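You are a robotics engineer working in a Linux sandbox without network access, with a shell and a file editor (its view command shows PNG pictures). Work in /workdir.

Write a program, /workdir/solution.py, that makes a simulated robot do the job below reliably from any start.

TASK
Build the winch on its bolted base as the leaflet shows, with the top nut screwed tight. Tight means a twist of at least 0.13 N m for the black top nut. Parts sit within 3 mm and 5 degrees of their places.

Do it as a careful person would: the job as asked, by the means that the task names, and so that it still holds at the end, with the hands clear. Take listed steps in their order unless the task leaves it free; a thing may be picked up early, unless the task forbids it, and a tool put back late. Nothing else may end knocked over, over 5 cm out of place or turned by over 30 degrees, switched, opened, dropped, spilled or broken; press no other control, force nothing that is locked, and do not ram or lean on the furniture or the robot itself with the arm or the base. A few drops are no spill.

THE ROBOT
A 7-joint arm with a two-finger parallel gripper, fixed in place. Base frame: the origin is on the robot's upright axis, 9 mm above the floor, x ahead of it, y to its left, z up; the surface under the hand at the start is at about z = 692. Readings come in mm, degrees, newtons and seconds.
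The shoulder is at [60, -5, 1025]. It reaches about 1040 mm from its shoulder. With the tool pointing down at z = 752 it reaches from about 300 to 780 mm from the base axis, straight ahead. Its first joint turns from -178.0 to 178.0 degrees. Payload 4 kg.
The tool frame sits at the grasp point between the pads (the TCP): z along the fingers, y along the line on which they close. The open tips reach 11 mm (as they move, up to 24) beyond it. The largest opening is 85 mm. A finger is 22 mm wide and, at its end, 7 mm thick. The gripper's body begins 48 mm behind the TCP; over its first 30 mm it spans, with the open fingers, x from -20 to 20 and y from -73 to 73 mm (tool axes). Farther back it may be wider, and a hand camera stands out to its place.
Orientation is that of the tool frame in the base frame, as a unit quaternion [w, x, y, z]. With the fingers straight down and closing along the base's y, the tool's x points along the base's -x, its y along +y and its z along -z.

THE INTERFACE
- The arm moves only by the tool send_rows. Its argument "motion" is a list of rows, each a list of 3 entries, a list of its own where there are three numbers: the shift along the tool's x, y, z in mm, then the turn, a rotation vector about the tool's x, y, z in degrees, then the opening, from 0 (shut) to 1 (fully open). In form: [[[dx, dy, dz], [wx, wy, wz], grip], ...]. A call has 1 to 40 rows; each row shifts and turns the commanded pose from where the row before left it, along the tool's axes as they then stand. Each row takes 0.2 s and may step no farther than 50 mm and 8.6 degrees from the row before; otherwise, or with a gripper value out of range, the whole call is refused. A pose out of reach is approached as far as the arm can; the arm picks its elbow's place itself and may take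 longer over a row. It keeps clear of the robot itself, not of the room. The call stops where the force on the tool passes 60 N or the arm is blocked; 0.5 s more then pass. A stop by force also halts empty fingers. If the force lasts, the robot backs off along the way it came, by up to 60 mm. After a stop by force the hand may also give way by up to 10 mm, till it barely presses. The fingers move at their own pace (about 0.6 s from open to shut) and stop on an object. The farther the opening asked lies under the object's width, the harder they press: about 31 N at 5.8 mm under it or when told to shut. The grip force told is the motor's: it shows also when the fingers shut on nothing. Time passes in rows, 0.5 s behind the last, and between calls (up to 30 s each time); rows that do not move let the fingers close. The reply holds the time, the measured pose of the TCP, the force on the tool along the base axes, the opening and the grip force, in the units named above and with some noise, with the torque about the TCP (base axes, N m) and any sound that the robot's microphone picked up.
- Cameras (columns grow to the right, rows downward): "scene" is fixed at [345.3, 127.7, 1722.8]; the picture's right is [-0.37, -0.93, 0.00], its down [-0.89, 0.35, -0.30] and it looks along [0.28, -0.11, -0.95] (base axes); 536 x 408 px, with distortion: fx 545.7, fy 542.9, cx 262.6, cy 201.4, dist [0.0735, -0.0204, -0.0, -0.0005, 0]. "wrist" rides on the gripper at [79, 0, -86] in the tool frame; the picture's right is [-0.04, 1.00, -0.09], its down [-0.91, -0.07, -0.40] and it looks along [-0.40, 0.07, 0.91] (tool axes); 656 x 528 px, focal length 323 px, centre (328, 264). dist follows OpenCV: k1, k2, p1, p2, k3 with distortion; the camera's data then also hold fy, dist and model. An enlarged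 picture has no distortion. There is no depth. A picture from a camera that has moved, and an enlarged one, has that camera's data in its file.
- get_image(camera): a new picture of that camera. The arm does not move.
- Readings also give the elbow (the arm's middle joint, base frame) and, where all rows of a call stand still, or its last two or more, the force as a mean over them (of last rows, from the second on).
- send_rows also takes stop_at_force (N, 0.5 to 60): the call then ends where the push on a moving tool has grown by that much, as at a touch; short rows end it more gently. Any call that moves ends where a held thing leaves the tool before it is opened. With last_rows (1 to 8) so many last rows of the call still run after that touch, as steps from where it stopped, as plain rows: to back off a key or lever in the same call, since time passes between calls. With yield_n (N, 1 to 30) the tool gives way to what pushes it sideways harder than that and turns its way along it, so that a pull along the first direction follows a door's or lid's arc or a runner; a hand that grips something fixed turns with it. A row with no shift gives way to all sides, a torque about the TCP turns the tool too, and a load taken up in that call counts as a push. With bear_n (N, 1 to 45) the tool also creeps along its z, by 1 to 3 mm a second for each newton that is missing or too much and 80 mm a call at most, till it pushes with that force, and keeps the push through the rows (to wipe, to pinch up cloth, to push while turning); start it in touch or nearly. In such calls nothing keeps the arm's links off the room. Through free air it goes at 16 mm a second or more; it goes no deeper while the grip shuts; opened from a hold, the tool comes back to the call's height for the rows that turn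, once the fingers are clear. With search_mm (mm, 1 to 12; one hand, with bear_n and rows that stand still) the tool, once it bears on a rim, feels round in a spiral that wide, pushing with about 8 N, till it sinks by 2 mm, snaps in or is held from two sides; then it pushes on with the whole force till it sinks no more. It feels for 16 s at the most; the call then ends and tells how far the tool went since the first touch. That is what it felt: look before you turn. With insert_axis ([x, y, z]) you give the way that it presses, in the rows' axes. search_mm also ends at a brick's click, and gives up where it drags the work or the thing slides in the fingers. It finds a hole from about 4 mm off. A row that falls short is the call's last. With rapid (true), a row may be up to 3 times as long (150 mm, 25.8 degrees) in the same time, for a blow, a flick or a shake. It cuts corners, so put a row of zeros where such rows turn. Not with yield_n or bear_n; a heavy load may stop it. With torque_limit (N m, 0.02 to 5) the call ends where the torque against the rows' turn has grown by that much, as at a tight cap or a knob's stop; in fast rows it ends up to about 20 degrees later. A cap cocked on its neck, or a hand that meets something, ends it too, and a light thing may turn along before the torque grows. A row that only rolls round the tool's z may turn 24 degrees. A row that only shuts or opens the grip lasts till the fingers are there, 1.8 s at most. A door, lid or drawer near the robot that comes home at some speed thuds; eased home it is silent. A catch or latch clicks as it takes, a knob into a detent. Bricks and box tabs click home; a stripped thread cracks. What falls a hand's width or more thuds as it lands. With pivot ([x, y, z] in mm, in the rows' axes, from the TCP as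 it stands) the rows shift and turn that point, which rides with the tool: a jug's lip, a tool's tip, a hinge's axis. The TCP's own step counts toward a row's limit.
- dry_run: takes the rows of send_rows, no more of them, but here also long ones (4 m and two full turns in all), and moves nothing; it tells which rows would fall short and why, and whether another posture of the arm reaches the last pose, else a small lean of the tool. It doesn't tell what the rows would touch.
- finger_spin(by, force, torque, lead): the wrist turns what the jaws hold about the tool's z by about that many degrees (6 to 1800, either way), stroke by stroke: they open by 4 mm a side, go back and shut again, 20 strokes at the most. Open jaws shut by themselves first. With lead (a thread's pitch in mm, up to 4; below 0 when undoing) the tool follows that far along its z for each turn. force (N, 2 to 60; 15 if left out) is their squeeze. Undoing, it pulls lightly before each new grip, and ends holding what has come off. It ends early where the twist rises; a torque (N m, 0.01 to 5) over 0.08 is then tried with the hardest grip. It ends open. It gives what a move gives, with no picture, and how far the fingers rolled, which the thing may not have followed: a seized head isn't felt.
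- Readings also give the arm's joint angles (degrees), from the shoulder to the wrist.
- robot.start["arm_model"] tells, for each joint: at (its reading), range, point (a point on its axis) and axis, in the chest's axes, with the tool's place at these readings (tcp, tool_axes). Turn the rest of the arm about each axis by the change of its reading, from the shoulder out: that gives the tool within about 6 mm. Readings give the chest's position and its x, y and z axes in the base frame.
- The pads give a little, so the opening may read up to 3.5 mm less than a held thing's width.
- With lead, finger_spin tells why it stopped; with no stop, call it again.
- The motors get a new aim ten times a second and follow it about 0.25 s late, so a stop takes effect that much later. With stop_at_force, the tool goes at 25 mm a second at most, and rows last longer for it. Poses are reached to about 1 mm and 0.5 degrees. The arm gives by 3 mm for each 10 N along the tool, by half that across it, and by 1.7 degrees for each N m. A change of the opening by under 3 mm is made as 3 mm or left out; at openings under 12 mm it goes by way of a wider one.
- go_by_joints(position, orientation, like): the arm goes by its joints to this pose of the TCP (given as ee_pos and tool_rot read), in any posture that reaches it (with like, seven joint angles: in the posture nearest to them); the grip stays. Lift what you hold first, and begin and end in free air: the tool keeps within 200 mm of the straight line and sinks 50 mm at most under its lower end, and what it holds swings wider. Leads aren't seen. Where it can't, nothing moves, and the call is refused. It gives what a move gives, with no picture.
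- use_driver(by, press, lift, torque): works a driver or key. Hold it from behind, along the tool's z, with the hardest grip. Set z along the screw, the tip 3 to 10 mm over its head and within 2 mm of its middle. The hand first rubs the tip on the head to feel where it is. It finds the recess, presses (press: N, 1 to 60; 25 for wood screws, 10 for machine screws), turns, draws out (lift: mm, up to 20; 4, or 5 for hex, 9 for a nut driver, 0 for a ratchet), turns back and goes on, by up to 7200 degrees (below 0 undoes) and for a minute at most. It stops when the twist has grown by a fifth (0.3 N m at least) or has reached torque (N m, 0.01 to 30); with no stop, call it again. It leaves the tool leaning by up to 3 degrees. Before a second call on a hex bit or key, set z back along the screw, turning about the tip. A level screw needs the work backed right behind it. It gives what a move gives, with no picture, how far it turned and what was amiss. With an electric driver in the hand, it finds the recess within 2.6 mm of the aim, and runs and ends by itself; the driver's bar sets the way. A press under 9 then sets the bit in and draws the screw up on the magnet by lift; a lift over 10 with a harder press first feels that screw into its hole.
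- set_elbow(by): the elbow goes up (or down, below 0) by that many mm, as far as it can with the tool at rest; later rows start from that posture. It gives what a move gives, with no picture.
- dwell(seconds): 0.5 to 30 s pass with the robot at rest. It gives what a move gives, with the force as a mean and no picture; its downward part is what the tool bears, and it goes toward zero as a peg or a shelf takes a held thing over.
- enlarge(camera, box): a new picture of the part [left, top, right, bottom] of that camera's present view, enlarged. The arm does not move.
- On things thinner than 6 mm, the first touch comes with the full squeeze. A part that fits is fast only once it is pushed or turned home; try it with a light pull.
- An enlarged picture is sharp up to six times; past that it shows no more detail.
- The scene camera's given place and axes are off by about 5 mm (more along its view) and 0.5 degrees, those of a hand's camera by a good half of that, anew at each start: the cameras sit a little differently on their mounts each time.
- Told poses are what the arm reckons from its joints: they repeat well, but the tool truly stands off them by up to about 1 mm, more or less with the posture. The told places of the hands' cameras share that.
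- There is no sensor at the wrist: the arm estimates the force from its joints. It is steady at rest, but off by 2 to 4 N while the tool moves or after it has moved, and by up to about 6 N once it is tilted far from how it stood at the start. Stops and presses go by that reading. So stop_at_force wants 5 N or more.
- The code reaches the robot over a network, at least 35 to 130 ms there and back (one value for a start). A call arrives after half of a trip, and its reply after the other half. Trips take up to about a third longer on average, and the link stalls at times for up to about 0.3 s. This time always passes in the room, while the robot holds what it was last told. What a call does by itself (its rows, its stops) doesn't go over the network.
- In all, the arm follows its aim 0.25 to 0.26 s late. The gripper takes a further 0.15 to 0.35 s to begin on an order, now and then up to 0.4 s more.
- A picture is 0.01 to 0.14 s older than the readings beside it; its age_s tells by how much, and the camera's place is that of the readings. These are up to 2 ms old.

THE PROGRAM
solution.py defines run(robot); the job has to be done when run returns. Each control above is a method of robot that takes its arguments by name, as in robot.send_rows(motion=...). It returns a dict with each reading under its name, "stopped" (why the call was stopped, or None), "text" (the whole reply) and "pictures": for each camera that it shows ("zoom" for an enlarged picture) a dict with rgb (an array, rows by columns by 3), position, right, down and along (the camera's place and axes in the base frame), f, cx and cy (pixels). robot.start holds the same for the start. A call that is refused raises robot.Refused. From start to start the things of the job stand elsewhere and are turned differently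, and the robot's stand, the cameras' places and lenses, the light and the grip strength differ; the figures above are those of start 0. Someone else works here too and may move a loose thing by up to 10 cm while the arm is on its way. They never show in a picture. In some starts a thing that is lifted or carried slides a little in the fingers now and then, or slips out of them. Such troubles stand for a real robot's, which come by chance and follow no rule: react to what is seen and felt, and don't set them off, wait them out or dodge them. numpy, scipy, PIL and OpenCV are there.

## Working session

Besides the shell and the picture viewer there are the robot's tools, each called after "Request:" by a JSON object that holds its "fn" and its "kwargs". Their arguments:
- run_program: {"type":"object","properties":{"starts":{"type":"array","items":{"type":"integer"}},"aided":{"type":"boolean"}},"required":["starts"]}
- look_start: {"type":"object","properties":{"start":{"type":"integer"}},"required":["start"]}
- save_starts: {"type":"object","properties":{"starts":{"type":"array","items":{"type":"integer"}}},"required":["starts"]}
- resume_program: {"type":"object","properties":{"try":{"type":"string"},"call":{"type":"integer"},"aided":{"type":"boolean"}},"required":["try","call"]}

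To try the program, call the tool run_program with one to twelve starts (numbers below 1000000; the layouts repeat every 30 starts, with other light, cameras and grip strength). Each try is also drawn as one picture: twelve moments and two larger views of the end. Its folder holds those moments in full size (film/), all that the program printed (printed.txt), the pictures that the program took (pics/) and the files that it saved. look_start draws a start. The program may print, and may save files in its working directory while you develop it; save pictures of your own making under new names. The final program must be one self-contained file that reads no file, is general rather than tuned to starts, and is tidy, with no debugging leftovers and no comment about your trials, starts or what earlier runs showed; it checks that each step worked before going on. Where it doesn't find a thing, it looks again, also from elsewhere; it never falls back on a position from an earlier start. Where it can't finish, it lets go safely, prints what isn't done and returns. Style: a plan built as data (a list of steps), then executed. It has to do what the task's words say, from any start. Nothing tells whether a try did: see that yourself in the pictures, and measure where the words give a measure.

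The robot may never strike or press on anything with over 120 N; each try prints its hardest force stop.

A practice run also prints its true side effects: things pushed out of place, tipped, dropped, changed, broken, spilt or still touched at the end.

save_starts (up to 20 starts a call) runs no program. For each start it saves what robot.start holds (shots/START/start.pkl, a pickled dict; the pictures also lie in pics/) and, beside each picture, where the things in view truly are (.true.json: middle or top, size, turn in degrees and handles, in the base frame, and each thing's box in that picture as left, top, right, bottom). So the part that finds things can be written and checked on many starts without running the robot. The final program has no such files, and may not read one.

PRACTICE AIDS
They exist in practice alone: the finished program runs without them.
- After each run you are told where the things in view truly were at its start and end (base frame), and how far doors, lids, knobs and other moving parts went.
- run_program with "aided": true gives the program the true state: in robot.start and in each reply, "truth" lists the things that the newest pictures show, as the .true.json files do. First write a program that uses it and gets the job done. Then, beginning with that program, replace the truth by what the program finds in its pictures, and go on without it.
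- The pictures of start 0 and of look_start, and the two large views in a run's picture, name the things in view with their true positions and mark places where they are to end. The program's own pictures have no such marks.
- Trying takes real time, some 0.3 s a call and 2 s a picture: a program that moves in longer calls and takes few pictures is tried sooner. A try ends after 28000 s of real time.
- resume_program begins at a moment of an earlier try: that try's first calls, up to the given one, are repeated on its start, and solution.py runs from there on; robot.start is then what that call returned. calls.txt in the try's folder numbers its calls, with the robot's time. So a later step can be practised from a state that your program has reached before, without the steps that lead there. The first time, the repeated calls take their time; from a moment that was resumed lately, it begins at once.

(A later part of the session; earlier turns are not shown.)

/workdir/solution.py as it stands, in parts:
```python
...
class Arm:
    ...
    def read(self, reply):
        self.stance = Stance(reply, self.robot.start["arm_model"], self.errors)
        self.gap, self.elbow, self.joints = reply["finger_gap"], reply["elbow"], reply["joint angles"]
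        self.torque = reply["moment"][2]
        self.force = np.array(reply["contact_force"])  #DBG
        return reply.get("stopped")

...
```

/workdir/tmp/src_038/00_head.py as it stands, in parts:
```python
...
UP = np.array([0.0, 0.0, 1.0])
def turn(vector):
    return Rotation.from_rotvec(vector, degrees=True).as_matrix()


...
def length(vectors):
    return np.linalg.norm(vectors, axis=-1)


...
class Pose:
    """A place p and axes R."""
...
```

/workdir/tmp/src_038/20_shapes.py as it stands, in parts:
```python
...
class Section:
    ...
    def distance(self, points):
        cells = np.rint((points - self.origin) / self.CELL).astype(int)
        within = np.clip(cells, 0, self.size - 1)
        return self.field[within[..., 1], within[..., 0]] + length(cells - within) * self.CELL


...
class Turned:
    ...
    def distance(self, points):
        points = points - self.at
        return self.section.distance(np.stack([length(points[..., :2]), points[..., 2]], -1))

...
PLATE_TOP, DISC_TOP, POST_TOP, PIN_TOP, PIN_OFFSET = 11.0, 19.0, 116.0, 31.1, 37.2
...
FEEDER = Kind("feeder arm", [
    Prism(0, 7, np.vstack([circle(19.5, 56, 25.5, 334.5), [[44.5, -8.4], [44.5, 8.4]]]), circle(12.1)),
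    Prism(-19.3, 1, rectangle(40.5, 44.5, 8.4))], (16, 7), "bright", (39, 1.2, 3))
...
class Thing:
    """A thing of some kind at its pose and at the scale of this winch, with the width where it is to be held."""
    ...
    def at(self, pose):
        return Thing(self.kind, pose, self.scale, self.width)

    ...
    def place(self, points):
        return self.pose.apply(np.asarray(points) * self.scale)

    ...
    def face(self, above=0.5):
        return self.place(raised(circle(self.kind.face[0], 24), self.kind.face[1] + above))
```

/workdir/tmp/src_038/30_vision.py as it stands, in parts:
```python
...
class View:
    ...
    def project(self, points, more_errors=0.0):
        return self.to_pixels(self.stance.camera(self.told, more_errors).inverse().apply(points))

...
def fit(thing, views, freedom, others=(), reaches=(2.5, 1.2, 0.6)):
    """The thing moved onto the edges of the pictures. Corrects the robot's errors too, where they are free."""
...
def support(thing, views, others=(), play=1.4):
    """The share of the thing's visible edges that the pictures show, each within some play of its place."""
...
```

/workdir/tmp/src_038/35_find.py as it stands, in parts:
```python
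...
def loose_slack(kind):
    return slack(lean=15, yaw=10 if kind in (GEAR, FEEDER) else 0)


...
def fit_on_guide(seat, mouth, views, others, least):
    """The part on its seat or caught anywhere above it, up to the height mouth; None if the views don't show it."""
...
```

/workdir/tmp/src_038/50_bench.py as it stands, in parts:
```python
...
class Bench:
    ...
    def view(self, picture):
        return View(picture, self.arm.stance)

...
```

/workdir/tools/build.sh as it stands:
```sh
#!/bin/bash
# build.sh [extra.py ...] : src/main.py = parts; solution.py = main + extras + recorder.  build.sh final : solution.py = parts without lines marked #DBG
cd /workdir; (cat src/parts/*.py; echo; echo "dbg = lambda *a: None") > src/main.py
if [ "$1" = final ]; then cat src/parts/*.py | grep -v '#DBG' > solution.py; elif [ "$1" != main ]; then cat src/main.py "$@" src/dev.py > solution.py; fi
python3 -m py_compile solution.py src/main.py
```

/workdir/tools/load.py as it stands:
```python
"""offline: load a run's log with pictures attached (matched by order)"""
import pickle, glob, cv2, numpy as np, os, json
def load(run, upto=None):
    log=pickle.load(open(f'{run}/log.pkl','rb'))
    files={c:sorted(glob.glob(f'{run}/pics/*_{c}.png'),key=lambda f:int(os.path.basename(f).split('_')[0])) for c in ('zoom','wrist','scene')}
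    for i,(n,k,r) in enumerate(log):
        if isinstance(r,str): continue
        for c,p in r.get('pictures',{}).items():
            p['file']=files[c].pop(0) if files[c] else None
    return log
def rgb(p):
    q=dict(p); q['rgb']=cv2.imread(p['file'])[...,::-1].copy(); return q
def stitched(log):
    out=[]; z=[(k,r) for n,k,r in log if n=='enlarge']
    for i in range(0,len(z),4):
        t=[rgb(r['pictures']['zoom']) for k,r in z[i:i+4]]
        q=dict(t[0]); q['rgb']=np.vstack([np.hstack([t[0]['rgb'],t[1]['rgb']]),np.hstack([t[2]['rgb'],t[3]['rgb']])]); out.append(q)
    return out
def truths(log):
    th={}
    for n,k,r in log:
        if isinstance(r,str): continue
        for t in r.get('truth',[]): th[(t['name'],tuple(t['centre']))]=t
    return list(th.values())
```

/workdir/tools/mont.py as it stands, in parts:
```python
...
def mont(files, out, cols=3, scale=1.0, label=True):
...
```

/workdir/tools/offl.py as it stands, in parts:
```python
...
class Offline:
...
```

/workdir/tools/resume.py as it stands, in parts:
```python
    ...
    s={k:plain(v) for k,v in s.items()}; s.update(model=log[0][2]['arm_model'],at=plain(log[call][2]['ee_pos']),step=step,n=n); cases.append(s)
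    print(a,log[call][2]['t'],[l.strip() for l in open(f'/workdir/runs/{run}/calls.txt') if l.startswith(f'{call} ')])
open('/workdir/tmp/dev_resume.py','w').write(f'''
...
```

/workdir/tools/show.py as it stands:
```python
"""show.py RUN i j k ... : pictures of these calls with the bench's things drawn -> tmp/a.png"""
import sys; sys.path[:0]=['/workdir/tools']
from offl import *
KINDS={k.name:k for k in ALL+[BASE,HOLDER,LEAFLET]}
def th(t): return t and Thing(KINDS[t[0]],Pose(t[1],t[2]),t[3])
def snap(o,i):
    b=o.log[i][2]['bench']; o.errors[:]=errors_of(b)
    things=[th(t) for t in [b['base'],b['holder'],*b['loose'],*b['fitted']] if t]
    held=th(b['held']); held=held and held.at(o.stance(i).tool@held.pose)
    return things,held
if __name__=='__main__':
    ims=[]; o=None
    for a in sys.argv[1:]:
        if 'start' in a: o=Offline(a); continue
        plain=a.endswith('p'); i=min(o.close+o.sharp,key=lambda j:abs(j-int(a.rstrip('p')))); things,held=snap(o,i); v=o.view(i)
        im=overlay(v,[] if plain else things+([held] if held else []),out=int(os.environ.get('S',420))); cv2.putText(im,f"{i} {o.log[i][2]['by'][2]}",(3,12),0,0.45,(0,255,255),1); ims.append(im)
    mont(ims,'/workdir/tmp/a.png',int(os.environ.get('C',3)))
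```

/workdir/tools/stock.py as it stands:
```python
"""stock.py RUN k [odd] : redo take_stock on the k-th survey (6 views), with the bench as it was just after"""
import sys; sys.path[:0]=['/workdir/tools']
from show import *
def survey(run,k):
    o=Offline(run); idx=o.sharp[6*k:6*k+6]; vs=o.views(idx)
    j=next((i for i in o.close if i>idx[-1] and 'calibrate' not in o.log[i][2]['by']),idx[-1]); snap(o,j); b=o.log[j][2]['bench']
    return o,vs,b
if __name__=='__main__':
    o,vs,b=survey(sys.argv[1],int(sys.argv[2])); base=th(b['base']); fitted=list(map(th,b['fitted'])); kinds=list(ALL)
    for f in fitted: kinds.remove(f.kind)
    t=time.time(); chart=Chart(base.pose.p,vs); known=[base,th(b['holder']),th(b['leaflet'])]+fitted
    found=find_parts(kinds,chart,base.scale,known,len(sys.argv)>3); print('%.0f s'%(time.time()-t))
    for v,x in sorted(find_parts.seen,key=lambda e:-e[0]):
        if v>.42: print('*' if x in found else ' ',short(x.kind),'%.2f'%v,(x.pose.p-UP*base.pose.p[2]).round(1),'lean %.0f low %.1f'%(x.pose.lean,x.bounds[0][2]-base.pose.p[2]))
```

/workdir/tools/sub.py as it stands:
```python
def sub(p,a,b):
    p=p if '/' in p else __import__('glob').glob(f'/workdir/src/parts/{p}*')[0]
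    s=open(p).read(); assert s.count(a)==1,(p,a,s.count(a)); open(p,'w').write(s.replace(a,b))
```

```bash
cd /workdir && tools/build.sh final && wc -l solution.py && grep -n "dbg\|DBG\|checkpoint\|open(\|pickle\|truth\|import os\|\.seen\|time\." solution.py; awk 'length>125' solution.py | wc -l; python3 -m pyflakes solution.py 2>&1 | head; grep -n "#" solution.py | grep -v -- "-----" | cut -c1-190; sed -n '/^def attitudes/,/^def loose_slack/p;/^def fit_near/,/^def fit_on_guide/p' solution.py
```

```text
1825 solution.py
1450:    def is_open(push):
0
python3.13: No module named pyflakes
330:# A kind of thing at its usual size; the whole set is scaled by what the base measures.
331:# face: radius and height of a circle on its top; colour: how that looks;
332:# grip: the width where it is held, and the best and the worst height for the pads' lower end.
364:FLANGE_WIDTH = 74.5  # of either jaw
365:BAR_MIDDLE, BAR_WIDTH = 34.0, 16.8  # of the feeder arm's bar
418:# A tint is the logarithm of red and of blue over green. Colours are told by how they differ from the
419:# table: the ranges of that difference's direction, of its size (grey is at 1) and of the log brightness.
581:INDEPENDENT_POINTS = 25  # the errors of one picture's edge points go together; they count as so many
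688:SEAT_PLAY = 2.7  # how far from its seat a part may be seen
1055:# Where the hand looks from at the height of its start: (radius, azimuth against the base's, tilt).
1058:# Where the hand looks at the post's top from: (twist, tilt, the tool's place along its x and y, height).
1062:ROOM = 18.0  # what the hand keeps clear of everything on its ways
1075:        self.bare = False  # where the last survey has seen bare table
1076:        self.stale = False  # whether something has been seen to have moved
1078:        self.held = None  # the part in the hand, with its pose in the tool frame
1319:# The costs of the fingers' tilts against a part's axis, and of how much wider than the part they open.
1323:NOT_RIGHTING = 12.0  # the cost of a hold by which a toppled part can only be laid elsewhere
1324:SHOVE = 28.0  # how far a part is pushed that leaves the fingers no room
1326:# The hand round a part, with the part's width there and the opening at which the hand comes or leaves.
1531:SQUEEZE = 9.0  # how far under a part's width the fingers are told to shut
1533:TIGHT_TORQUE = 0.13  # N m
1534:STOP_TORQUE = 0.5  # N m; what ends a stroke, well over the joints' friction that shows in the reading
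1535:LONGEST_THREAD = 1900.0  # degrees; past them the pads are slipping on a seated nut, and half that torque will do
1545:        self.lay = None  # the axes that the held part had on the table
def attitudes(kind, odd):
    """The ways a part usually lies, or the odd ones: propped on something, toppled or upside down."""
    def every(yaw_step, *pitches, then=([0, 0, 0],)):
        return [turn([0, 0, yaw]) @ turn([0, pitch, 0]) @ turn(last)
                for yaw, pitch, last in product(range(0, 360, yaw_step), pitches, then) if pitch != 90 or yaw < 180]

    if kind is FEEDER and odd:
        rolled = [every(12, pitch, then=([roll, 0, 0], [-roll, 0, 0])) for pitch, roll in ((-18, 30), (-10, 55), (14, 90))]
        return sum(rolled, every(12, 0, -34, 180))
    if kind is FEEDER:
        return every(12, -18)
    if not odd:
        return [turn([0, 0, yaw]) for yaw in ((0, 5.6, 11.2, 16.9) if kind is GEAR else (0,))]
    if kind is SPINDLE:
        return every(5, 85)
    if kind is GEAR:
        return every(40, 14, 30, 50, then=(0 * UP, 11.2 * UP)) + every(10, 90, then=(0 * UP, 11.2 * UP))
    toppled = every(360, 180) if kind in (DRUM, LOWER_JAW, UPPER_JAW) else every(15, 90)
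    return every(45, 12, 26) + every(20, 45, 67) + toppled


def loose_slack(kind):
def fit_near(part, views, others):
    """The best fit of a part near this pose; one that lies askew is also tried tipped to every side."""
    shifts, turns = grid(steps(10, 1), steps(10, 1), steps(8, 2)), [[0 * UP]]
    if part.kind is FEEDER or part.pose.lean > 10:
        turns = [[polar(tip, side + yaw) for tip in (9, 16, 23) for yaw in (0, 20, 40)] for side in range(0, 360, 60)]
        turns.append(np.outer(steps(25, 5), UP))
    starts = [part] + [best_match([pivoted(part, turn(by)) for by in alike], shifts, views, 2, others) for alike in turns]
    level = [pivoted(start, swing(start.pose.R[:, 2], UP)) for start in starts if part.pose.lean < 10]
    return best_fit(level, starts[bool(level):], views, loose_slack(part.kind), others, least=-1)


def fit_loose(part, views, others):
    """The loose part near where it is thought to be; None if the views don't show it."""
    for least in (0.6, 0.4):
        part = fit_near(part, views, others)
        if support(part, views, others, play=0.4) > least:
            return part
    return None


def fit_on_guide(seat, mouth, views, others, least):
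```

```bash
cd /workdir && python3 - <<'E'
import sys; sys.path[:0]=['tools']
from sub import sub
sub('70','''        self.attempt = 0
''','''        self.attempt = 0
        self.setbacks = Trouble, robot.Refused, ValueError, cv2.error  # the last two: nothing in view to measure
''')
sub('70','''        except (Trouble, bench.robot.Refused):
''','''        except self.setbacks:
''')
sub('70','''            except (Trouble, robot.Refused) as trouble:
''','''            except fitter.setbacks as trouble:
''')
E
tools/build.sh final; python3 - <<'E'
import ast,builtins
src=open('/workdir/solution.py').read(); t=ast.parse(src)
defined=set(dir(builtins))
for n in ast.walk(t):
    if isinstance(n,(ast.FunctionDef,ast.ClassDef)): defined.add(n.name)
    elif isinstance(n,ast.Name) and isinstance(n.ctx,ast.Store): defined.add(n.id)
    elif isinstance(n,ast.arg): defined.add(n.arg)
    elif isinstance(n,ast.alias): defined.add(n.asname or n.name)
print('undefined',{n.id for n in ast.walk(t) if isinstance(n,ast.Name) and n.id not in defined})
used={n.id for n in ast.walk(t) if isinstance(n,ast.Name) and isinstance(n.ctx,ast.Load)}|{n.attr for n in ast.walk(t) if isinstance(n,ast.Attribute) and isinstance(n.ctx,ast.Load)}
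print('unused',sorted(d for d in defined-set(dir(builtins))-used))
print('unused attrs',{n.attr for n in ast.walk(t) if isinstance(n,ast.Attribute) and isinstance(n.ctx,ast.Store)}-used, '.force' in src)
E
tail -45 solution.py; md5sum solution.py
```

```text
undefined {'trouble'}
unused ['_', '__init__', '__matmul__', 'run']
unused attrs set() False
                self.let_go(bench.held.width + 14)
            bench.stale = True
        arm.set_gap(max(arm.opening, arm.gap + 6))
        bench.rise()


# ---------------------------------------------------------------- the plan

Step = namedtuple("Step", "title action arguments", defaults=((),))

PLAN = [
    Step("find the base and the parts", Fitter.prepare),
    Step("put a gear on the left pin", Fitter.mount, (GEAR, (-PIN_OFFSET, 0, DISC_TOP), PIN_TOP)),
    Step("put a gear on the right pin", Fitter.mount, (GEAR, (PIN_OFFSET, 0, DISC_TOP), PIN_TOP)),
    Step("put on the thrust washer", Fitter.mount, (WASHER, (0, 0, 32.2))),
    Step("put on the lower bearing", Fitter.mount, (BEARING, (0, 0, 35.5))),
    Step("put on the spacer", Fitter.mount, (SPACER, (0, 0, 50.6))),
    Step("put on the upper bearing", Fitter.mount, (BEARING, (0, 0, 59.9))),
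    Step("put on the drum", Fitter.mount, (DRUM, (0, 0, 20.5))),
    Step("put on the lower jaw", Fitter.mount, (LOWER_JAW, (0, 0, 77.1))),
    Step("put on the stripper ring", Fitter.mount, (RED_RING, (0, 0, 80.4))),
    Step("put on the upper jaw", Fitter.mount, (UPPER_JAW, (0, 0, 90.6))),
    Step("put on the feeder arm", Fitter.mount, (FEEDER, (0, 0, 102))),
    Step("start the top nut", Fitter.mount, (NUT, (0, 0, 115))),
    Step("screw the top nut tight", Fitter.tighten),
    Step("put in the spindle", Fitter.mount, (SPINDLE, (0, 0, 57.5))),
    Step("take the hand clear", Fitter.withdraw),
]
ATTEMPTS = 6


def run(robot):
    fitter = Fitter(robot, [step.arguments[0] for step in PLAN if step.action is Fitter.mount])
    for number, step in enumerate(PLAN):
        for fitter.attempt in range(ATTEMPTS):
            try:
                step.action(fitter, *step.arguments)
                break
            except fitter.setbacks as trouble:
                print(f"{step.title}: {trouble}")
                fitter.withdraw()
        else:
            print("Not done:", "; ".join(left.title for left in PLAN[number:]))
            return
    print("The winch is built and its top nut is tight.")
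c34ba2f69d256b051c60d889ac0813ed  solution.py
```

Request:
{"fn": "run_program", "kwargs": {"starts": [23,24,25,26,27,28]}}

```text
start 23: the program ran to its end; ended at 1221 s after 653 calls; force stops 0; side effects: none; picture: runs/039_start23/film.png
truly, at the start (base frame, mm): brass gear middle [406.0, 236.0, 765.0], turned -49.0 degrees; brass gear middle [503.0, -113.0, 765.0], turned 128.0 degrees; white thrust washer middle [593.0, -137.0, 781.0], turned 110.0 degrees; roller bearing middle [754.0, 7.0, 767.0], turned -91.0 degrees; roller bearing middle [625.0, 284.0, 767.0], turned -60.0 degrees; blue spacer middle [568.0, 148.0, 764.0], turned 104.0 degrees; winch drum middle [711.0, 167.0, 789.0], turned -87.0 degrees; black lower jaw middle [696.0, -152.0, 766.0], turned -25.0 degrees; red stripper ring middle [699.0, 311.0, 763.0], turned 143.0 degrees; silver upper jaw middle [726.0, -316.0, 765.0], turned 80.0 degrees; feeder arm middle [550.0, 106.0, 774.0], turned -130.0 degrees; winch spindle middle [471.0, -365.0, 801.0], turned -41.0 degrees; black top nut middle [565.0, 347.0, 765.0], turned 110.0 degrees; bottle cap middle [379.0, -244.0, 944.0], turned -131.0 degrees; vinegar bottle middle [379.0, -244.0, 854.0], turned -131.0 degrees; wooden parts holder middle [596.0, -212.0, 780.0], turned -88.0 degrees
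truly, at the end (base frame, mm): winch drum middle [631.0, -5.0, 812.0], turned -102.0 degrees; black lower jaw middle [631.0, -4.0, 851.0], turned -10.0 degrees; silver upper jaw middle [631.0, -3.0, 864.0], turned 110.0 degrees; feeder arm middle [629.0, -15.0, 885.0], turned -100.0 degrees; winch spindle middle [631.0, -4.0, 864.0], turned 8.0 degrees; black top nut middle [631.0, -4.0, 887.0], turned -86.0 degrees; bottle cap middle [379.0, -244.0, 944.0], turned -131.0 degrees; winch leaflet middle [911.0, -10.0, 884.0], turned -96.0 degrees; wooden parts holder middle [596.0, -212.0, 780.0], turned -88.0 degrees; vinegar bottle middle [379.0, -244.0, 854.0], turned -131.0 degrees
put on the feeder arm: the feeder arm isn't on its seat
put on the feeder arm: the feeder arm isn't on its seat
The winch is built and its top nut is tight.

start 24: the program ran to its end; ended at 1170 s after 632 calls; force stops 0; side effects: none; picture: runs/039_start24/film.png
truly, at the start (base frame, mm): brass gear middle [630.0, 211.0, 641.0], turned 60.0 degrees; brass gear middle [621.0, 280.0, 641.0], turned 80.0 degrees; white thrust washer middle [453.0, -159.0, 656.0], turned 74.0 degrees; roller bearing middle [422.0, -81.0, 643.0], turned 14.0 degrees; roller bearing middle [383.0, -5.0, 643.0], turned 74.0 degrees; blue spacer middle [512.0, 72.0, 640.0], turned -165.0 degrees; winch drum middle [617.0, 118.0, 664.0], turned -112.0 degrees; black lower jaw middle [639.0, -360.0, 642.0], turned -143.0 degrees; red stripper ring middle [563.0, -244.0, 639.0], turned 162.0 degrees; silver upper jaw middle [540.0, 338.0, 641.0], turned 94.0 degrees; feeder arm middle [368.0, -236.0, 639.0], turned -64.0 degrees; winch spindle middle [688.0, -132.0, 674.0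], turned 6.0 degrees; black top nut middle [699.0, -52.0, 641.0], turned -33.0 degrees; bottle cap middle [363.0, 176.0, 814.0], turned 3.0 degrees; vinegar bottle middle [363.0, 176.0, 728.0], turned 3.0 degrees
truly, at the end (base frame, mm): winch drum middle [566.0, -44.0, 685.0], turned -126.0 degrees; black lower jaw middle [565.0, -45.0, 720.0], turned -113.0 degrees; red stripper ring middle [565.0, -44.0, 721.0], turned -152.0 degrees; silver upper jaw middle [565.0, -44.0, 733.0], turned 63.0 degrees; feeder arm middle [562.0, -58.0, 733.0], turned -99.0 degrees; winch spindle middle [565.0, -44.0, 732.0], turned 21.0 degrees; black top nut middle [565.0, -45.0, 753.0], turned 21.0 degrees; bottle cap middle [363.0, 176.0, 814.0], turned 3.0 degrees; vinegar bottle middle [363.0, 176.0, 728.0], turned 3.0 degrees; winch leaflet middle [829.0, -79.0, 758.0], turned -97.0 degrees; wooden parts holder middle [446.0, -240.0, 655.0], turned -95.0 degrees
put a gear on the left pin: the hand didn't arrive: stopped in row 6: the held thing left the tool; the commanded pose is now the measured one
put on the thrust washer: the hand didn't arrive: stopped in row 6: the held thing left the tool; the commanded pose is now the measured one
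put on the upper bearing: the roller bearing has moved
The winch is built and its top nut is tight.

start 25: the program ran to its end; ended at 878 s after 486 calls; force stops 0; side effects: none; picture: runs/039_start25/film.png
truly, at the start (base frame, mm): brass gear middle [526.0, 253.0, 663.0], turned 78.0 degrees; brass gear middle [758.0, 203.0, 663.0], turned -104.0 degrees; white thrust washer middle [505.0, -197.0, 679.0], turned 78.0 degrees; roller bearing middle [613.0, 307.0, 665.0], turned 55.0 degrees; roller bearing middle [493.0, -1.0, 665.0], turned -176.0 degrees; blue spacer middle [768.0, -18.0, 662.0], turned 81.0 degrees; winch drum middle [586.0, 113.0, 687.0], turned -59.0 degrees; black lower jaw middle [624.0, -202.0, 664.0], turned -107.0 degrees; red stripper ring middle [612.0, -289.0, 662.0], turned 57.0 degrees; silver upper jaw middle [690.0, 75.0, 663.0], turned 60.0 degrees; feeder arm middle [590.0, -341.0, 662.0], turned -38.0 degrees; winch spindle middle [726.0, -256.0, 698.0], turned 31.0 degrees; black top nut middle [763.0, 97.0, 664.0], turned 126.0 degrees; bottle cap middle [405.0, 146.0, 835.0], turned 64.0 degrees; vinegar bottle middle [405.0, 146.0, 749.0], turned 64.0 degrees
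truly, at the end (base frame, mm): winch drum middle [615.0, -51.0, 708.0], turned -74.0 degrees; black lower jaw middle [614.0, -50.0, 745.0], turned -96.0 degrees; silver upper jaw middle [615.0, -50.0, 758.0], turned 60.0 degrees; feeder arm middle [613.0, -62.0, 758.0], turned -98.0 degrees; winch spindle middle [614.0, -51.0, 758.0], turned 60.0 degrees; black top nut middle [614.0, -51.0, 779.0], turned -113.0 degrees; bottle cap middle [405.0, 146.0, 835.0], turned 64.0 degrees; wooden parts holder middle [476.0, -264.0, 678.0], turned -113.0 degrees; vinegar bottle middle [405.0, 146.0, 749.0], turned 64.0 degrees; winch leaflet middle [887.0, -84.0, 789.0], turned -97.0 degrees
put in the spindle: the winch spindle isn't in the fingers
The winch is built and its top nut is tight.

start 26: the program ran to its end; ended at 972 s after 500 calls; force stops 0; side effects: none; picture: runs/039_start26/film.png
truly, at the start (base frame, mm): brass gear middle [296.0, 342.0, 757.0], turned 55.0 degrees; brass gear middle [279.0, 218.0, 757.0], turned -176.0 degrees; white thrust washer middle [492.0, -52.0, 773.0], turned 78.0 degrees; roller bearing middle [540.0, 374.0, 759.0], turned -152.0 degrees; roller bearing middle [666.0, 251.0, 759.0], turned 150.0 degrees; blue spacer middle [715.0, 179.0, 756.0], turned -62.0 degrees; winch drum middle [682.0, 443.0, 781.0], turned -16.0 degrees; black lower jaw middle [626.0, -44.0, 759.0], turned -112.0 degrees; red stripper ring middle [375.0, 62.0, 756.0], turned 45.0 degrees; silver upper jaw middle [672.0, -195.0, 757.0], turned -135.0 degrees; feeder arm middle [611.0, 193.0, 762.0], turned 133.0 degrees; winch spindle middle [422.0, -76.0, 792.0], turned 28.0 degrees; black top nut middle [495.0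, 264.0, 758.0], turned 51.0 degrees
truly, at the end (base frame, mm): winch drum middle [562.0, 110.0, 803.0], turned -31.0 degrees; black lower jaw middle [562.0, 109.0, 840.0], turned -97.0 degrees; silver upper jaw middle [562.0, 109.0, 853.0], turned -105.0 degrees; feeder arm middle [563.0, 96.0, 853.0], turned -87.0 degrees; winch spindle middle [563.0, 109.0, 853.0], turned 58.0 degrees; black top nut middle [562.0, 109.0, 875.0], turned -79.0 degrees; wooden parts holder middle [479.0, -136.0, 772.0], turned -99.0 degrees; winch leaflet middle [875.0, 120.0, 884.0], turned -88.0 degrees
put a gear on the left pin: the brass gear has moved
The winch is built and its top nut is tight.

start 27: the program ran to its end; ended at 1045 s after 581 calls; force stops 0; side effects: none; picture: runs/039_start27/film.png
truly, at the start (base frame, mm): brass gear middle [410.0, 440.0, 741.0], turned 119.0 degrees; brass gear middle [603.0, 492.0, 741.0], turned 142.0 degrees; white thrust washer middle [508.0, 18.0, 757.0], turned 109.0 degrees; roller bearing middle [516.0, 520.0, 743.0], turned -22.0 degrees; roller bearing middle [454.0, 246.0, 743.0], turned -92.0 degrees; blue spacer middle [485.0, 335.0, 740.0], turned 5.0 degrees; winch drum middle [670.0, 320.0, 765.0], turned 10.0 degrees; black lower jaw middle [638.0, -39.0, 742.0], turned -100.0 degrees; red stripper ring middle [612.0, -178.0, 740.0], turned -6.0 degrees; silver upper jaw middle [336.0, 300.0, 741.0], turned -69.0 degrees; feeder arm middle [477.0, 150.0, 745.0], turned -166.0 degrees; winch spindle middle [481.0, -157.0, 776.0], turned 25.0 degrees; black top nut middle [570.0, 372.0, 742.0], turned 155.0 degrees; wooden parts holder middle [523.0, -56.0, 756.0], turned -78.0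 degrees
truly, at the end (base frame, mm): winch drum middle [579.0, 157.0, 787.0], turned 11.0 degrees; black lower jaw middle [578.0, 157.0, 823.0], turned -85.0 degrees; silver upper jaw middle [578.0, 157.0, 836.0], turned -99.0 degrees; feeder arm middle [579.0, 145.0, 836.0], turned -84.0 degrees; winch spindle middle [578.0, 157.0, 836.0], turned 56.0 degrees; black top nut middle [578.0, 157.0, 857.0], turned 115.0 degrees; wooden parts holder middle [523.0, -56.0, 756.0], turned -78.0 degrees; bottle cap middle [751.0, -159.0, 916.0], turned -94.0 degrees; vinegar bottle middle [751.0, -159.0, 828.0], turned -94.0 degrees; winch leaflet middle [866.0, 186.0, 854.0], turned -84.0 degrees
put on the drum: the winch drum has moved
put on the drum: the winch drum can't be found
The winch is built and its top nut is tight.

start 28: the program ran to its end; ended at 857 s after 469 calls; force stops 0; side effects: none; picture: runs/039_start28/film.png
truly, at the start (base frame, mm): brass gear middle [235.0, 513.0, 837.0], turned 48.0 degrees; brass gear middle [294.0, 554.0, 837.0], turned -115.0 degrees; white thrust washer middle [377.0, 124.0, 854.0], turned -51.0 degrees; roller bearing middle [457.0, 473.0, 839.0], turned -60.0 degrees; roller bearing middle [417.0, 613.0, 839.0], turned -179.0 degrees; blue spacer middle [662.0, 408.0, 836.0], turned -155.0 degrees; winch drum middle [567.0, 568.0, 862.0], turned -59.0 degrees; black lower jaw middle [636.0, 35.0, 838.0], turned -39.0 degrees; red stripper ring middle [692.0, 271.0, 835.0], turned -59.0 degrees; silver upper jaw middle [340.0, 438.0, 837.0], turned -86.0 degrees; feeder arm middle [354.0, 336.0, 835.0], turned -104.0 degrees; winch spindle middle [724.0, 182.0, 874.0], turned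 171.0 degrees; black top nut middle [565.0, 186.0, 837.0], turned 164.0 degrees; wooden parts holder middle [442.0, 66.0, 853.0], turned -41.0 degrees
truly, at the end (base frame, mm): winch drum middle [526.0, 342.0, 886.0], turned -103.0 degrees; black lower jaw middle [527.0, 343.0, 926.0], turned -10.0 degrees; silver upper jaw middle [527.0, 342.0, 940.0], turned -116.0 degrees; feeder arm middle [530.0, 329.0, 940.0], turned -77.0 degrees; winch spindle middle [527.0, 342.0, 939.0], turned -174.0 degrees; black top nut middle [527.0, 342.0, 963.0], turned -85.0 degrees; wooden parts holder middle [442.0, 66.0, 853.0], turned -41.0 degrees; winch leaflet middle [827.0, 412.0, 964.0], turned -77.0 degrees
put on the drum: the winch drum has moved
The winch is built and its top nut is tight.
```

View /workdir/runs/039_start23/film.png

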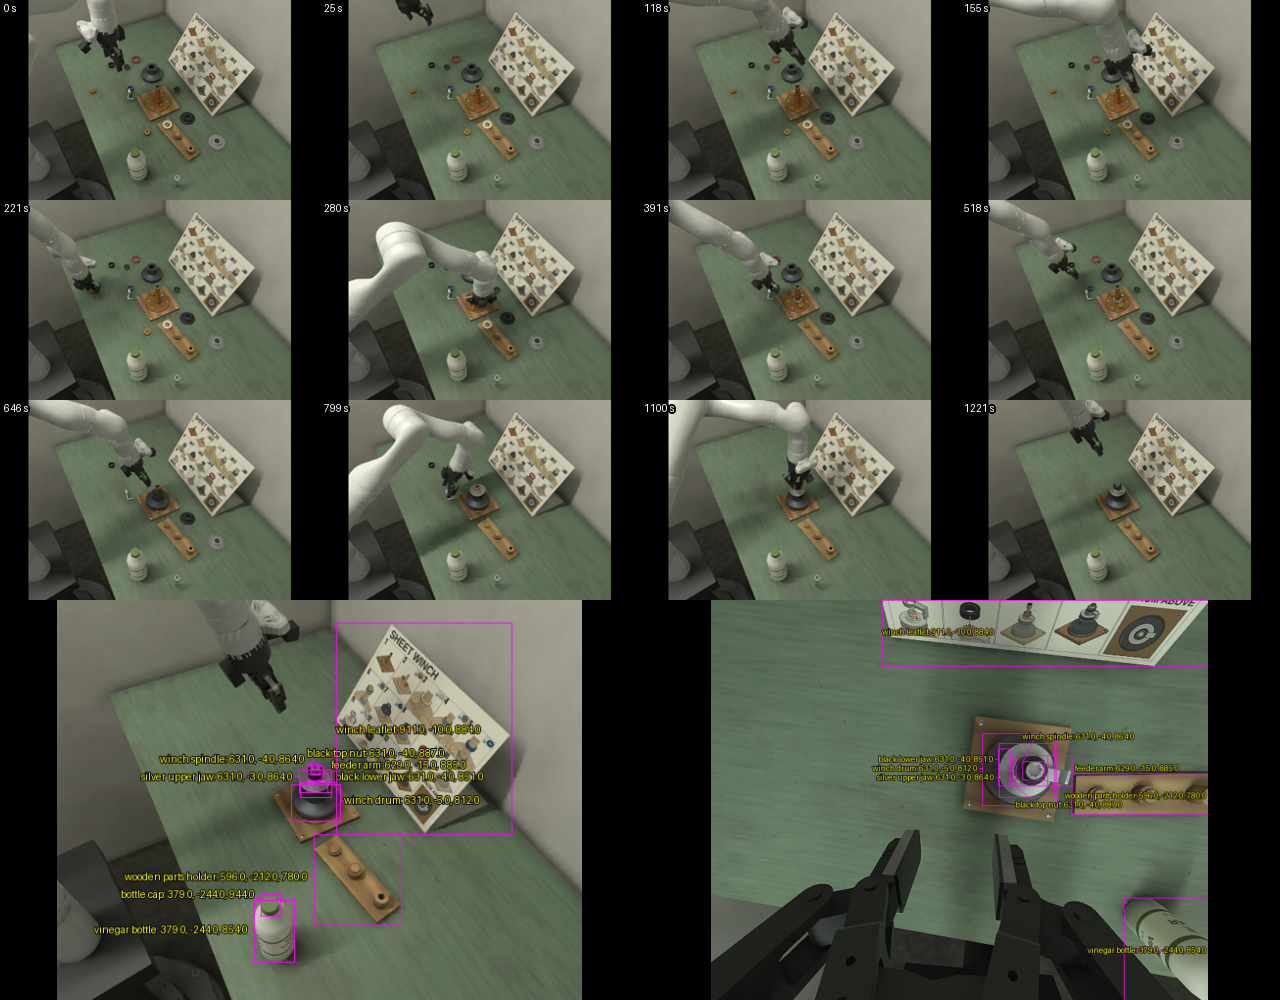

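```bash
cd /workdir; ls runs/039_start23 runs/039_start23/film; ls runs/039_start23/pics | wc -l; ls runs/039_start23/pics | head -8; head -12 runs/039_start23/calls.txt | cut -c1-200; cat tools/mont.py; cat tools/offl.py
```

```text
runs/039_start23:
calls.txt
film
film.png
pics
printed.txt
solution.py

runs/039_start23/film:
00_0s.png
01_25s.png
02_118s.png
03_155s.png
04_221s.png
05_280s.png
06_391s.png
07_518s.png
08_646s.png
09_799s.png
10_1100s.png
11_1221s.png
512
000_scene.json
000_scene.png
000_wrist.json
000_wrist.png
006_zoom.json
006_zoom.png
007_zoom.json
007_zoom.png
1 1.4 s send_rows
2 9.6 s go_by_joints
3 10.3 s send_rows
4 12.1 s send_rows
5 12.1 s enlarge
6 12.2 s enlarge
7 12.2 s enlarge
8 12.3 s enlarge
9 14.9 s send_rows
10 15.0 s enlarge
11 15.0 s enlarge
12 15.1 s enlarge
import sys, cv2, numpy as np
def mont(files, out, cols=3, scale=1.0, label=True):
    ims=[]
    for f in files:
        im=cv2.imread(f) if isinstance(f,str) else f
        if scale!=1: im=cv2.resize(im,None,fx=scale,fy=scale,interpolation=cv2.INTER_AREA if scale<1 else cv2.INTER_CUBIC)
        im=im.copy()
        if label and isinstance(f,str): cv2.putText(im,'/'.join(f.split('/')[-3::2])[:-4],(3,12),0,0.4,(0,255,255),1)
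        ims.append(im)
    h=max(i.shape[0] for i in ims); w=max(i.shape[1] for i in ims)
    rows=(len(ims)+cols-1)//cols
    M=np.zeros((rows*h,cols*w,3),np.uint8)
    for k,i in enumerate(ims):
        r,c=divmod(k,cols); M[r*h:r*h+i.shape[0],c*w:c*w+i.shape[1]]=i
    cv2.imwrite(out,M)
if __name__=='__main__':
    mont(sys.argv[4:],sys.argv[1],int(sys.argv[2]),float(sys.argv[3]))
import sys,time; sys.path[:0]=['/workdir/tools','/workdir/src']
from load import *; from draw import *; from mont import mont
from main import *
import main
np.set_printoptions(suppress=True,linewidth=170,precision=2)
def tool_of(r):
    w,x,y,z=r['tool_rot']; return Pose(r['ee_pos'],Rotation.from_quat([x,y,z,w]).as_matrix())
def errors_of(b): return np.array(b['errors']) if 'errors' in b else np.r_[b['mount'][0],turn_vector(np.array(b['mount'][1])),np.zeros(7)]
class Offline:
    def __init__(s,run):
        s.log=load(run if '/' in run else 'runs/'+run); s.errors=np.zeros(13); s.palette=None; s.model=s.log[0][2].get('arm_model')
        s.sharp=[i for i,(n,k,r) in enumerate(s.log) if n=='enlarge' and k['box']==[0,0,328,264] and i+3<len(s.log) and s.log[i+3][0]=='enlarge']
        tiles={i+j for i in s.sharp for j in range(4)}
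        s.close=[i for i,(n,k,r) in enumerate(s.log) if n=='enlarge' and i not in tiles]
        s.wide=[i for i,(n,k,r) in enumerate(s.log) if n=='get_image']
    def state(s,i):
        while isinstance(s.log[i][2],str) or 'ee_pos' not in s.log[i][2]: i-=1
        return s.log[i][2]
    def stance(s,i): return Stance(s.state(i),s.model,s.errors)
    def view(s,i):
        r=s.state(i); pic=lambda j:rgb(list(s.log[j][2]['pictures'].values())[0])
        if i in s.sharp:
            ps=[pic(i+j) for j in range(4)]
            a,b,c,d=(p['rgb'] for p in ps); p={**ps[0],'rgb':joined(joined(a,b,1),joined(c,d,1),0)}
        else: p=pic(i)
        v=View(p,s.stance(i))
        if i not in s.close:
            if s.palette is None and s.sharp and i!=s.sharp[0]: s.view(s.sharp[0])
            s.palette=v.name_colours(s.palette)
        return v
    def views(s,idx): return [s.view(i) for i in idx]
def calibrated(run):
    "offline, survey views, base (cached)"
    o=Offline(run); vs=o.views(o.sharp[:5]); f=f'/workdir/tmp/cal_{run}.pkl'
    if not os.path.exists(f):
        base=find_base(vs,o.log[0][2]['ee_pos'][2]-np.arange(200,430,4)); cv=o.views(o.close[:15]); c=Thing(CASTING,base.pose,base.scale)
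        c=best_match([c], grid(steps(3, 1.5), steps(3, 1.5), steps(9, 1.5)), cv, 3)
        c=fit(c, cv, slack(yaw=3, scale=0.03, mount=1), reaches=(5, 3, 1.5, 0.7, 0.4)); pickle.dump((o.mount,c.pose,c.scale),open(f,'wb'))
    m,p,sc=pickle.load(open(f,'rb')); o.mount.p,o.mount.R=m.p,m.R
    return o,vs,Thing(BASE,p,sc)
ALL=[GEAR,GEAR,WASHER,BEARING,SPACER,BEARING,DRUM,LOWER_JAW,RED_RING,UPPER_JAW,FEEDER,NUT,SPINDLE]
short=lambda k:k.name.split()[-2 if 'jaw' in k.name or 'arm' in k.name else -1][:4]
def true_things(s):
    th={}
    for c in ('scene','wrist'):
        for t in json.load(open(f'/workdir/shots/{s}/pics/000_{c}.true.json'))['things']: th[(t['name'],tuple(t['centre']))]=t
    return list(th.values())
```

```bash
cd /workdir && cat > tools/pics.py <<'E'
"""pics.py RUN a b [scale] [cols]: the non-survey pictures between calls a and b of a run without log -> tmp/a.png"""
import sys,glob,cv2; sys.path[:0]=['/workdir/tools']
from mont import mont
def listing(run):
    calls=[l.split() for l in open(f'/workdir/runs/{run}/calls.txt')]
    files=sorted(glob.glob(f'/workdir/runs/{run}/pics/*.png'),key=lambda f:int(f.split('/')[-1].split('_')[0]))[2:]
    pics=[(int(c[0]),float(c[1]),c[3]) for c in calls if c[3] in('enlarge','get_image')]
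    nums={p[0] for p in pics if p[2]=='enlarge'}
    return [(n,t,k,f,(n-1 in nums or n+1 in nums) and k=='enlarge') for (n,t,k),f in zip(pics,files)]
if __name__=='__main__':
    run,a,b=sys.argv[1],int(sys.argv[2]),int(sys.argv[3]); ims=[]
    for n,t,k,f,tile in listing(run):
        if a<=n<=b and not tile and k=='enlarge':
            im=cv2.resize(cv2.imread(f),None,fx=float(sys.argv[4]),fy=float(sys.argv[4]),interpolation=cv2.INTER_AREA); cv2.putText(im,f'{n} {t:.0f}s',(3,12),0,.45,(0,255,255),1); ims.append(im)
    mont(ims,'/workdir/tmp/a.png',int(sys.argv[5])); print(len(ims))
E
python3 - <<'E'
import sys; sys.path[:0]=['/workdir/tools']
from pics import *
print([(n,int(t),k[0]) for n,t,k,f,tile in listing('039_start23') if not tile and 700<t<1100])
E
python3 tools/pics.py 039_start23 440 560 0.32 6
```

```text
[(404, 702, 'e'), (409, 712, 'e'), (416, 725, 'e'), (418, 727, 'e'), (420, 732, 'e'), (422, 735, 'e'), (423, 735, 'g'), (428, 741, 'e'), (433, 751, 'e'), (440, 762, 'e'), (442, 764, 'e'), (444, 769, 'e'), (446, 772, 'e'), (447, 772, 'g'), (449, 781, 'e'), (451, 784, 'e'), (452, 784, 'g'), (457, 799, 'e'), (463, 811, 'e'), (471, 823, 'e'), (473, 826, 'e'), (474, 826, 'g'), (480, 844, 'e'), (485, 854, 'e'), (492, 866, 'e'), (494, 869, 'e'), (498, 878, 'e'), (500, 881, 'e'), (501, 881, 'g'), (506, 894, 'e'), (511, 902, 'e'), (518, 914, 'e'), (520, 917, 'e'), (524, 927, 'e'), (526, 929, 'e'), (527, 930, 'g'), (532, 943, 'e'), (537, 951, 'e'), (544, 963, 'e'), (546, 965, 'e'), (548, 973, 'e'), (550, 975, 'e'), (551, 975, 'g'), (556, 982, 'e'), (561, 992, 'e'), (570, 1010, 'e'), (572, 1013, 'e')]
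29
```

View /workdir/tmp/a.png

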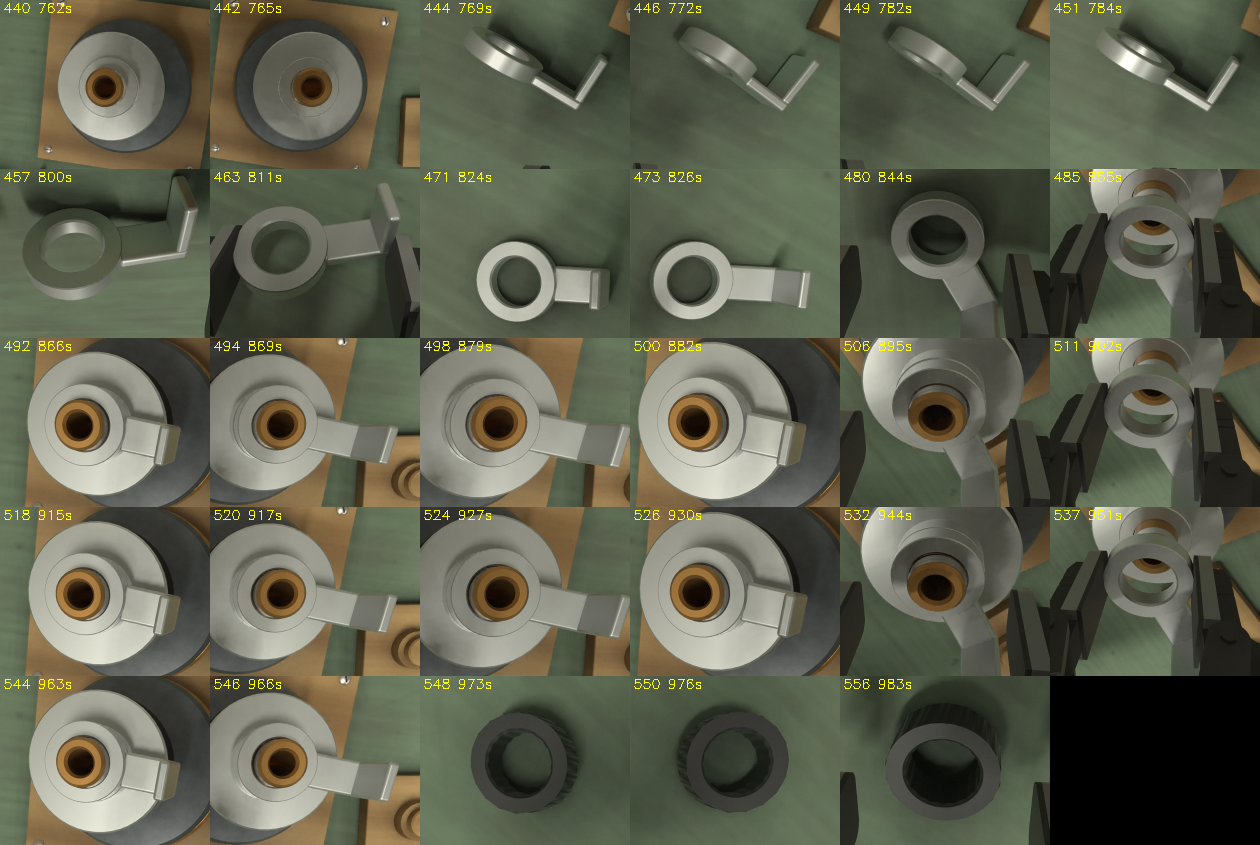

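```bash
cd /workdir && export OMP_NUM_THREADS=1 OPENBLAS_NUM_THREADS=1; tools/build.sh main; cat > tmp/t62.py <<'E'
import sys; sys.path[:0]=['/workdir/tools']
from stock import *
def over(part): return part.at(part.pose @ Pose(UP * part.kind.face[1] * part.scale[2], turn([180, 0, 0])))
for run in sys.argv[1:]:
    o=Offline(run); idx=[i for i in o.close if 'look_at' in o.log[i][2]['by']]
    groups=[]
    for i in idx:
        if groups and len(groups[-1])<2 and o.log[i][2]['by']==o.log[groups[-1][-1]][2]['by'] and i-groups[-1][-1]<5 and not any(groups[-1][-1]<w<i for w in o.wide): groups[-1].append(i)
        else: groups.append([i])
    for g in groups:
        things,held=snap(o,g[-1]); b=o.log[g[-1]][2]['bench']
        if 'check_seat' in o.log[g[0]][2]['by']:
            if len(b['fitted'])!=10: continue
            vs=[o.view(i) for i in g]; base=things[0]; others=things
            part=fit_on_guide(Thing(FEEDER,Pose(base.place([0,0,102]),base.pose.R),base.scale),base.place(UP*POST_TOP)[2],vs,others,.45)
        else:
            loose=things[2:2+len(b['loose'])]
            if not any(t.kind is FEEDER for t in loose): continue
            vs=[o.view(i) for i in g]
            part=min(loose,key=lambda t:sum(length(v.project(t.outline).mean(0)-v.size/2) for v in vs))
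            if part.kind is not FEEDER: continue
            others=[t for t in things if t is not part and t.distance(part.top)<120]
            part=fit(part,vs,loose_slack(FEEDER),others)
        if part:
            f=over(part); f2=fit(f,vs,loose_slack(FEEDER)/2,others)
            print(run,g,o.log[g[0]][2]['by'][3],'lean %.0f'%part.pose.lean,'%.2f over %.2f refit %.2f'%tuple(support(x,vs,others,play=.4) for x in (part,f,f2)),flush=True)
E
(timeout 400 python3 tmp/t62.py 036_start66 036_start68 036_start79 037_start67 037_start71 037_start74 037_start77 038_start82 038_start80 038_start73 > tmp/o1.txt 2>&1 &) ; timeout 400 python3 tmp/t62.py 035_start41 035_start43 035_start32 035_start52 > tmp/o2.txt 2>&1; sleep 20; cat tmp/o1.txt tmp/o2.txt
```

```text
036_start66 [460, 462] inspect lean 16 0.49 over 0.44 refit 0.43
036_start66 [472, 474] inspect lean 16 0.46 over 0.43 refit 0.44
036_start66 [523, 525] inspect lean 18 0.83 over 0.80 refit 0.83
036_start66 [543, 545] check_seat lean 0 0.85 over 0.77 refit 0.78
036_start68 [434, 436] inspect lean 31 0.38 over 0.33 refit 0.40
036_start68 [456, 458] check_seat lean 0 0.80 over 0.72 refit 0.74
036_start79 [101, 103] inspect lean 1 0.78 over 0.70 refit 0.65
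036_start79 [690, 692] inspect lean 17 0.81 over 0.76 refit 0.76
036_start79 [742, 744] inspect lean 17 0.76 over 0.75 refit 0.76
036_start79 [762, 764] check_seat lean 0 0.81 over 0.76 refit 0.73
037_start67 [432, 435] inspect lean 18 0.72 over 0.65 refit 0.63
037_start67 [455, 457] check_seat lean 0 0.72 over 0.66 refit 0.67
037_start71 [62, 64] inspect lean 16 0.70 over 0.62 refit 0.60
037_start71 [409, 411] inspect lean 16 0.75 over 0.69 refit 0.70
037_start71 [432, 434] check_seat lean 0 0.82 over 0.77 refit 0.75
037_start74 [367, 369] inspect lean 7 0.73 over 0.69 refit 0.70
037_start74 [387, 389] check_seat lean 0 0.90 over 0.81 refit 0.80
037_start77 [313, 315] inspect lean 18 0.78 over 0.72 refit 0.72
037_start77 [334, 336] check_seat lean 0 0.75 over 0.68 refit 0.66
038_start82 [454, 456] inspect lean 47 0.79 over 0.71 refit 0.71
038_start82 [476, 478] check_seat lean 0 0.84 over 0.80 refit 0.80
038_start80 [430, 432] inspect lean 21 0.83 over 0.77 refit 0.77
038_start80 [450, 452] check_seat lean 0 0.86 over 0.76 refit 0.73
038_start73 [327, 329] inspect lean 7 0.82 over 0.72 refit 0.75
038_start73 [348, 350] check_seat lean 0 0.85 over 0.77 refit 0.76
035_start41 [63, 65] inspect lean 7 0.81 over 0.78 refit 0.78
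035_start41 [607, 609] inspect lean 18 0.83 over 0.78 refit 0.76
035_start41 [691, 693] inspect lean 179 0.83 over 0.80 refit 0.74
035_start41 [696, 698] inspect lean 179 0.83 over 0.79 refit 0.76
035_start41 [781, 783] inspect lean 180 0.81 over 0.79 refit 0.73
035_start41 [786, 788] inspect lean 180 0.81 over 0.78 refit 0.73
035_start41 [838, 840] inspect lean 17 0.87 over 0.77 refit 0.79
035_start41 [859, 861] check_seat lean 0 0.82 over 0.74 refit 0.77
035_start43 [322, 324] inspect lean 17 0.88 over 0.78 refit 0.78
035_start43 [523, 525] inspect lean 19 0.89 over 0.81 refit 0.81
035_start43 [576, 578] inspect lean 19 0.87 over 0.79 refit 0.78
035_start43 [660, 662] inspect lean 178 0.83 over 0.78 refit 0.79
035_start43 [665, 667] inspect lean 178 0.83 over 0.78 refit 0.78
035_start43 [751, 753] inspect lean 177 0.77 over 0.77 refit 0.75
035_start43 [756, 758] inspect lean 178 0.80 over 0.79 refit 0.78
035_start43 [849, 851] inspect lean 90 0.72 over 0.62 refit 0.63
035_start43 [854, 856] inspect lean 90 0.73 over 0.62 refit 0.59
035_start43 [875, 877] inspect lean 6 0.41 over 0.39 refit 0.40
035_start43 [896, 898] check_seat lean 0 0.94 over 0.82 refit 0.82
035_start32 [314, 316] inspect lean 18 0.91 over 0.83 refit 0.83
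035_start32 [495, 497] inspect lean 179 0.85 over 0.80 refit 0.82
035_start32 [500, 502] inspect lean 179 0.88 over 0.81 refit 0.83
035_start32 [584, 586] inspect lean 178 0.81 over 0.81 refit 0.81
035_start32 [589, 591] inspect lean 178 0.82 over 0.81 refit 0.83
035_start32 [674, 677] inspect lean 179 0.88 over 0.81 refit 0.82
035_start32 [680, 682] inspect lean 179 0.89 over 0.82 refit 0.82
035_start32 [764, 766] inspect lean 89 0.71 over 0.79 refit 0.80
035_start32 [769, 771] inspect lean 89 0.67 over 0.73 refit 0.74
035_start52 [641, 643] inspect lean 18 0.78 over 0.75 refit 0.75
035_start52 [726, 728] inspect lean 179 0.88 over 0.82 refit 0.82
035_start52 [731, 733] inspect lean 179 0.88 over 0.82 refit 0.82
035_start52 [803, 805] inspect lean 178 0.84 over 0.81 refit 0.80
035_start52 [808, 810] inspect lean 178 0.85 over 0.81 refit 0.80
035_start52 [893, 895] inspect lean 179 0.78 over 0.74 refit 0.76
035_start52 [898, 900] inspect lean 179 0.78 over 0.74 refit 0.75
035_start52 [953, 955] inspect lean 16 0.77 over 0.74 refit 0.75
035_start52 [974, 976] check_seat lean 0 0.84 over 0.74 refit 0.75
```

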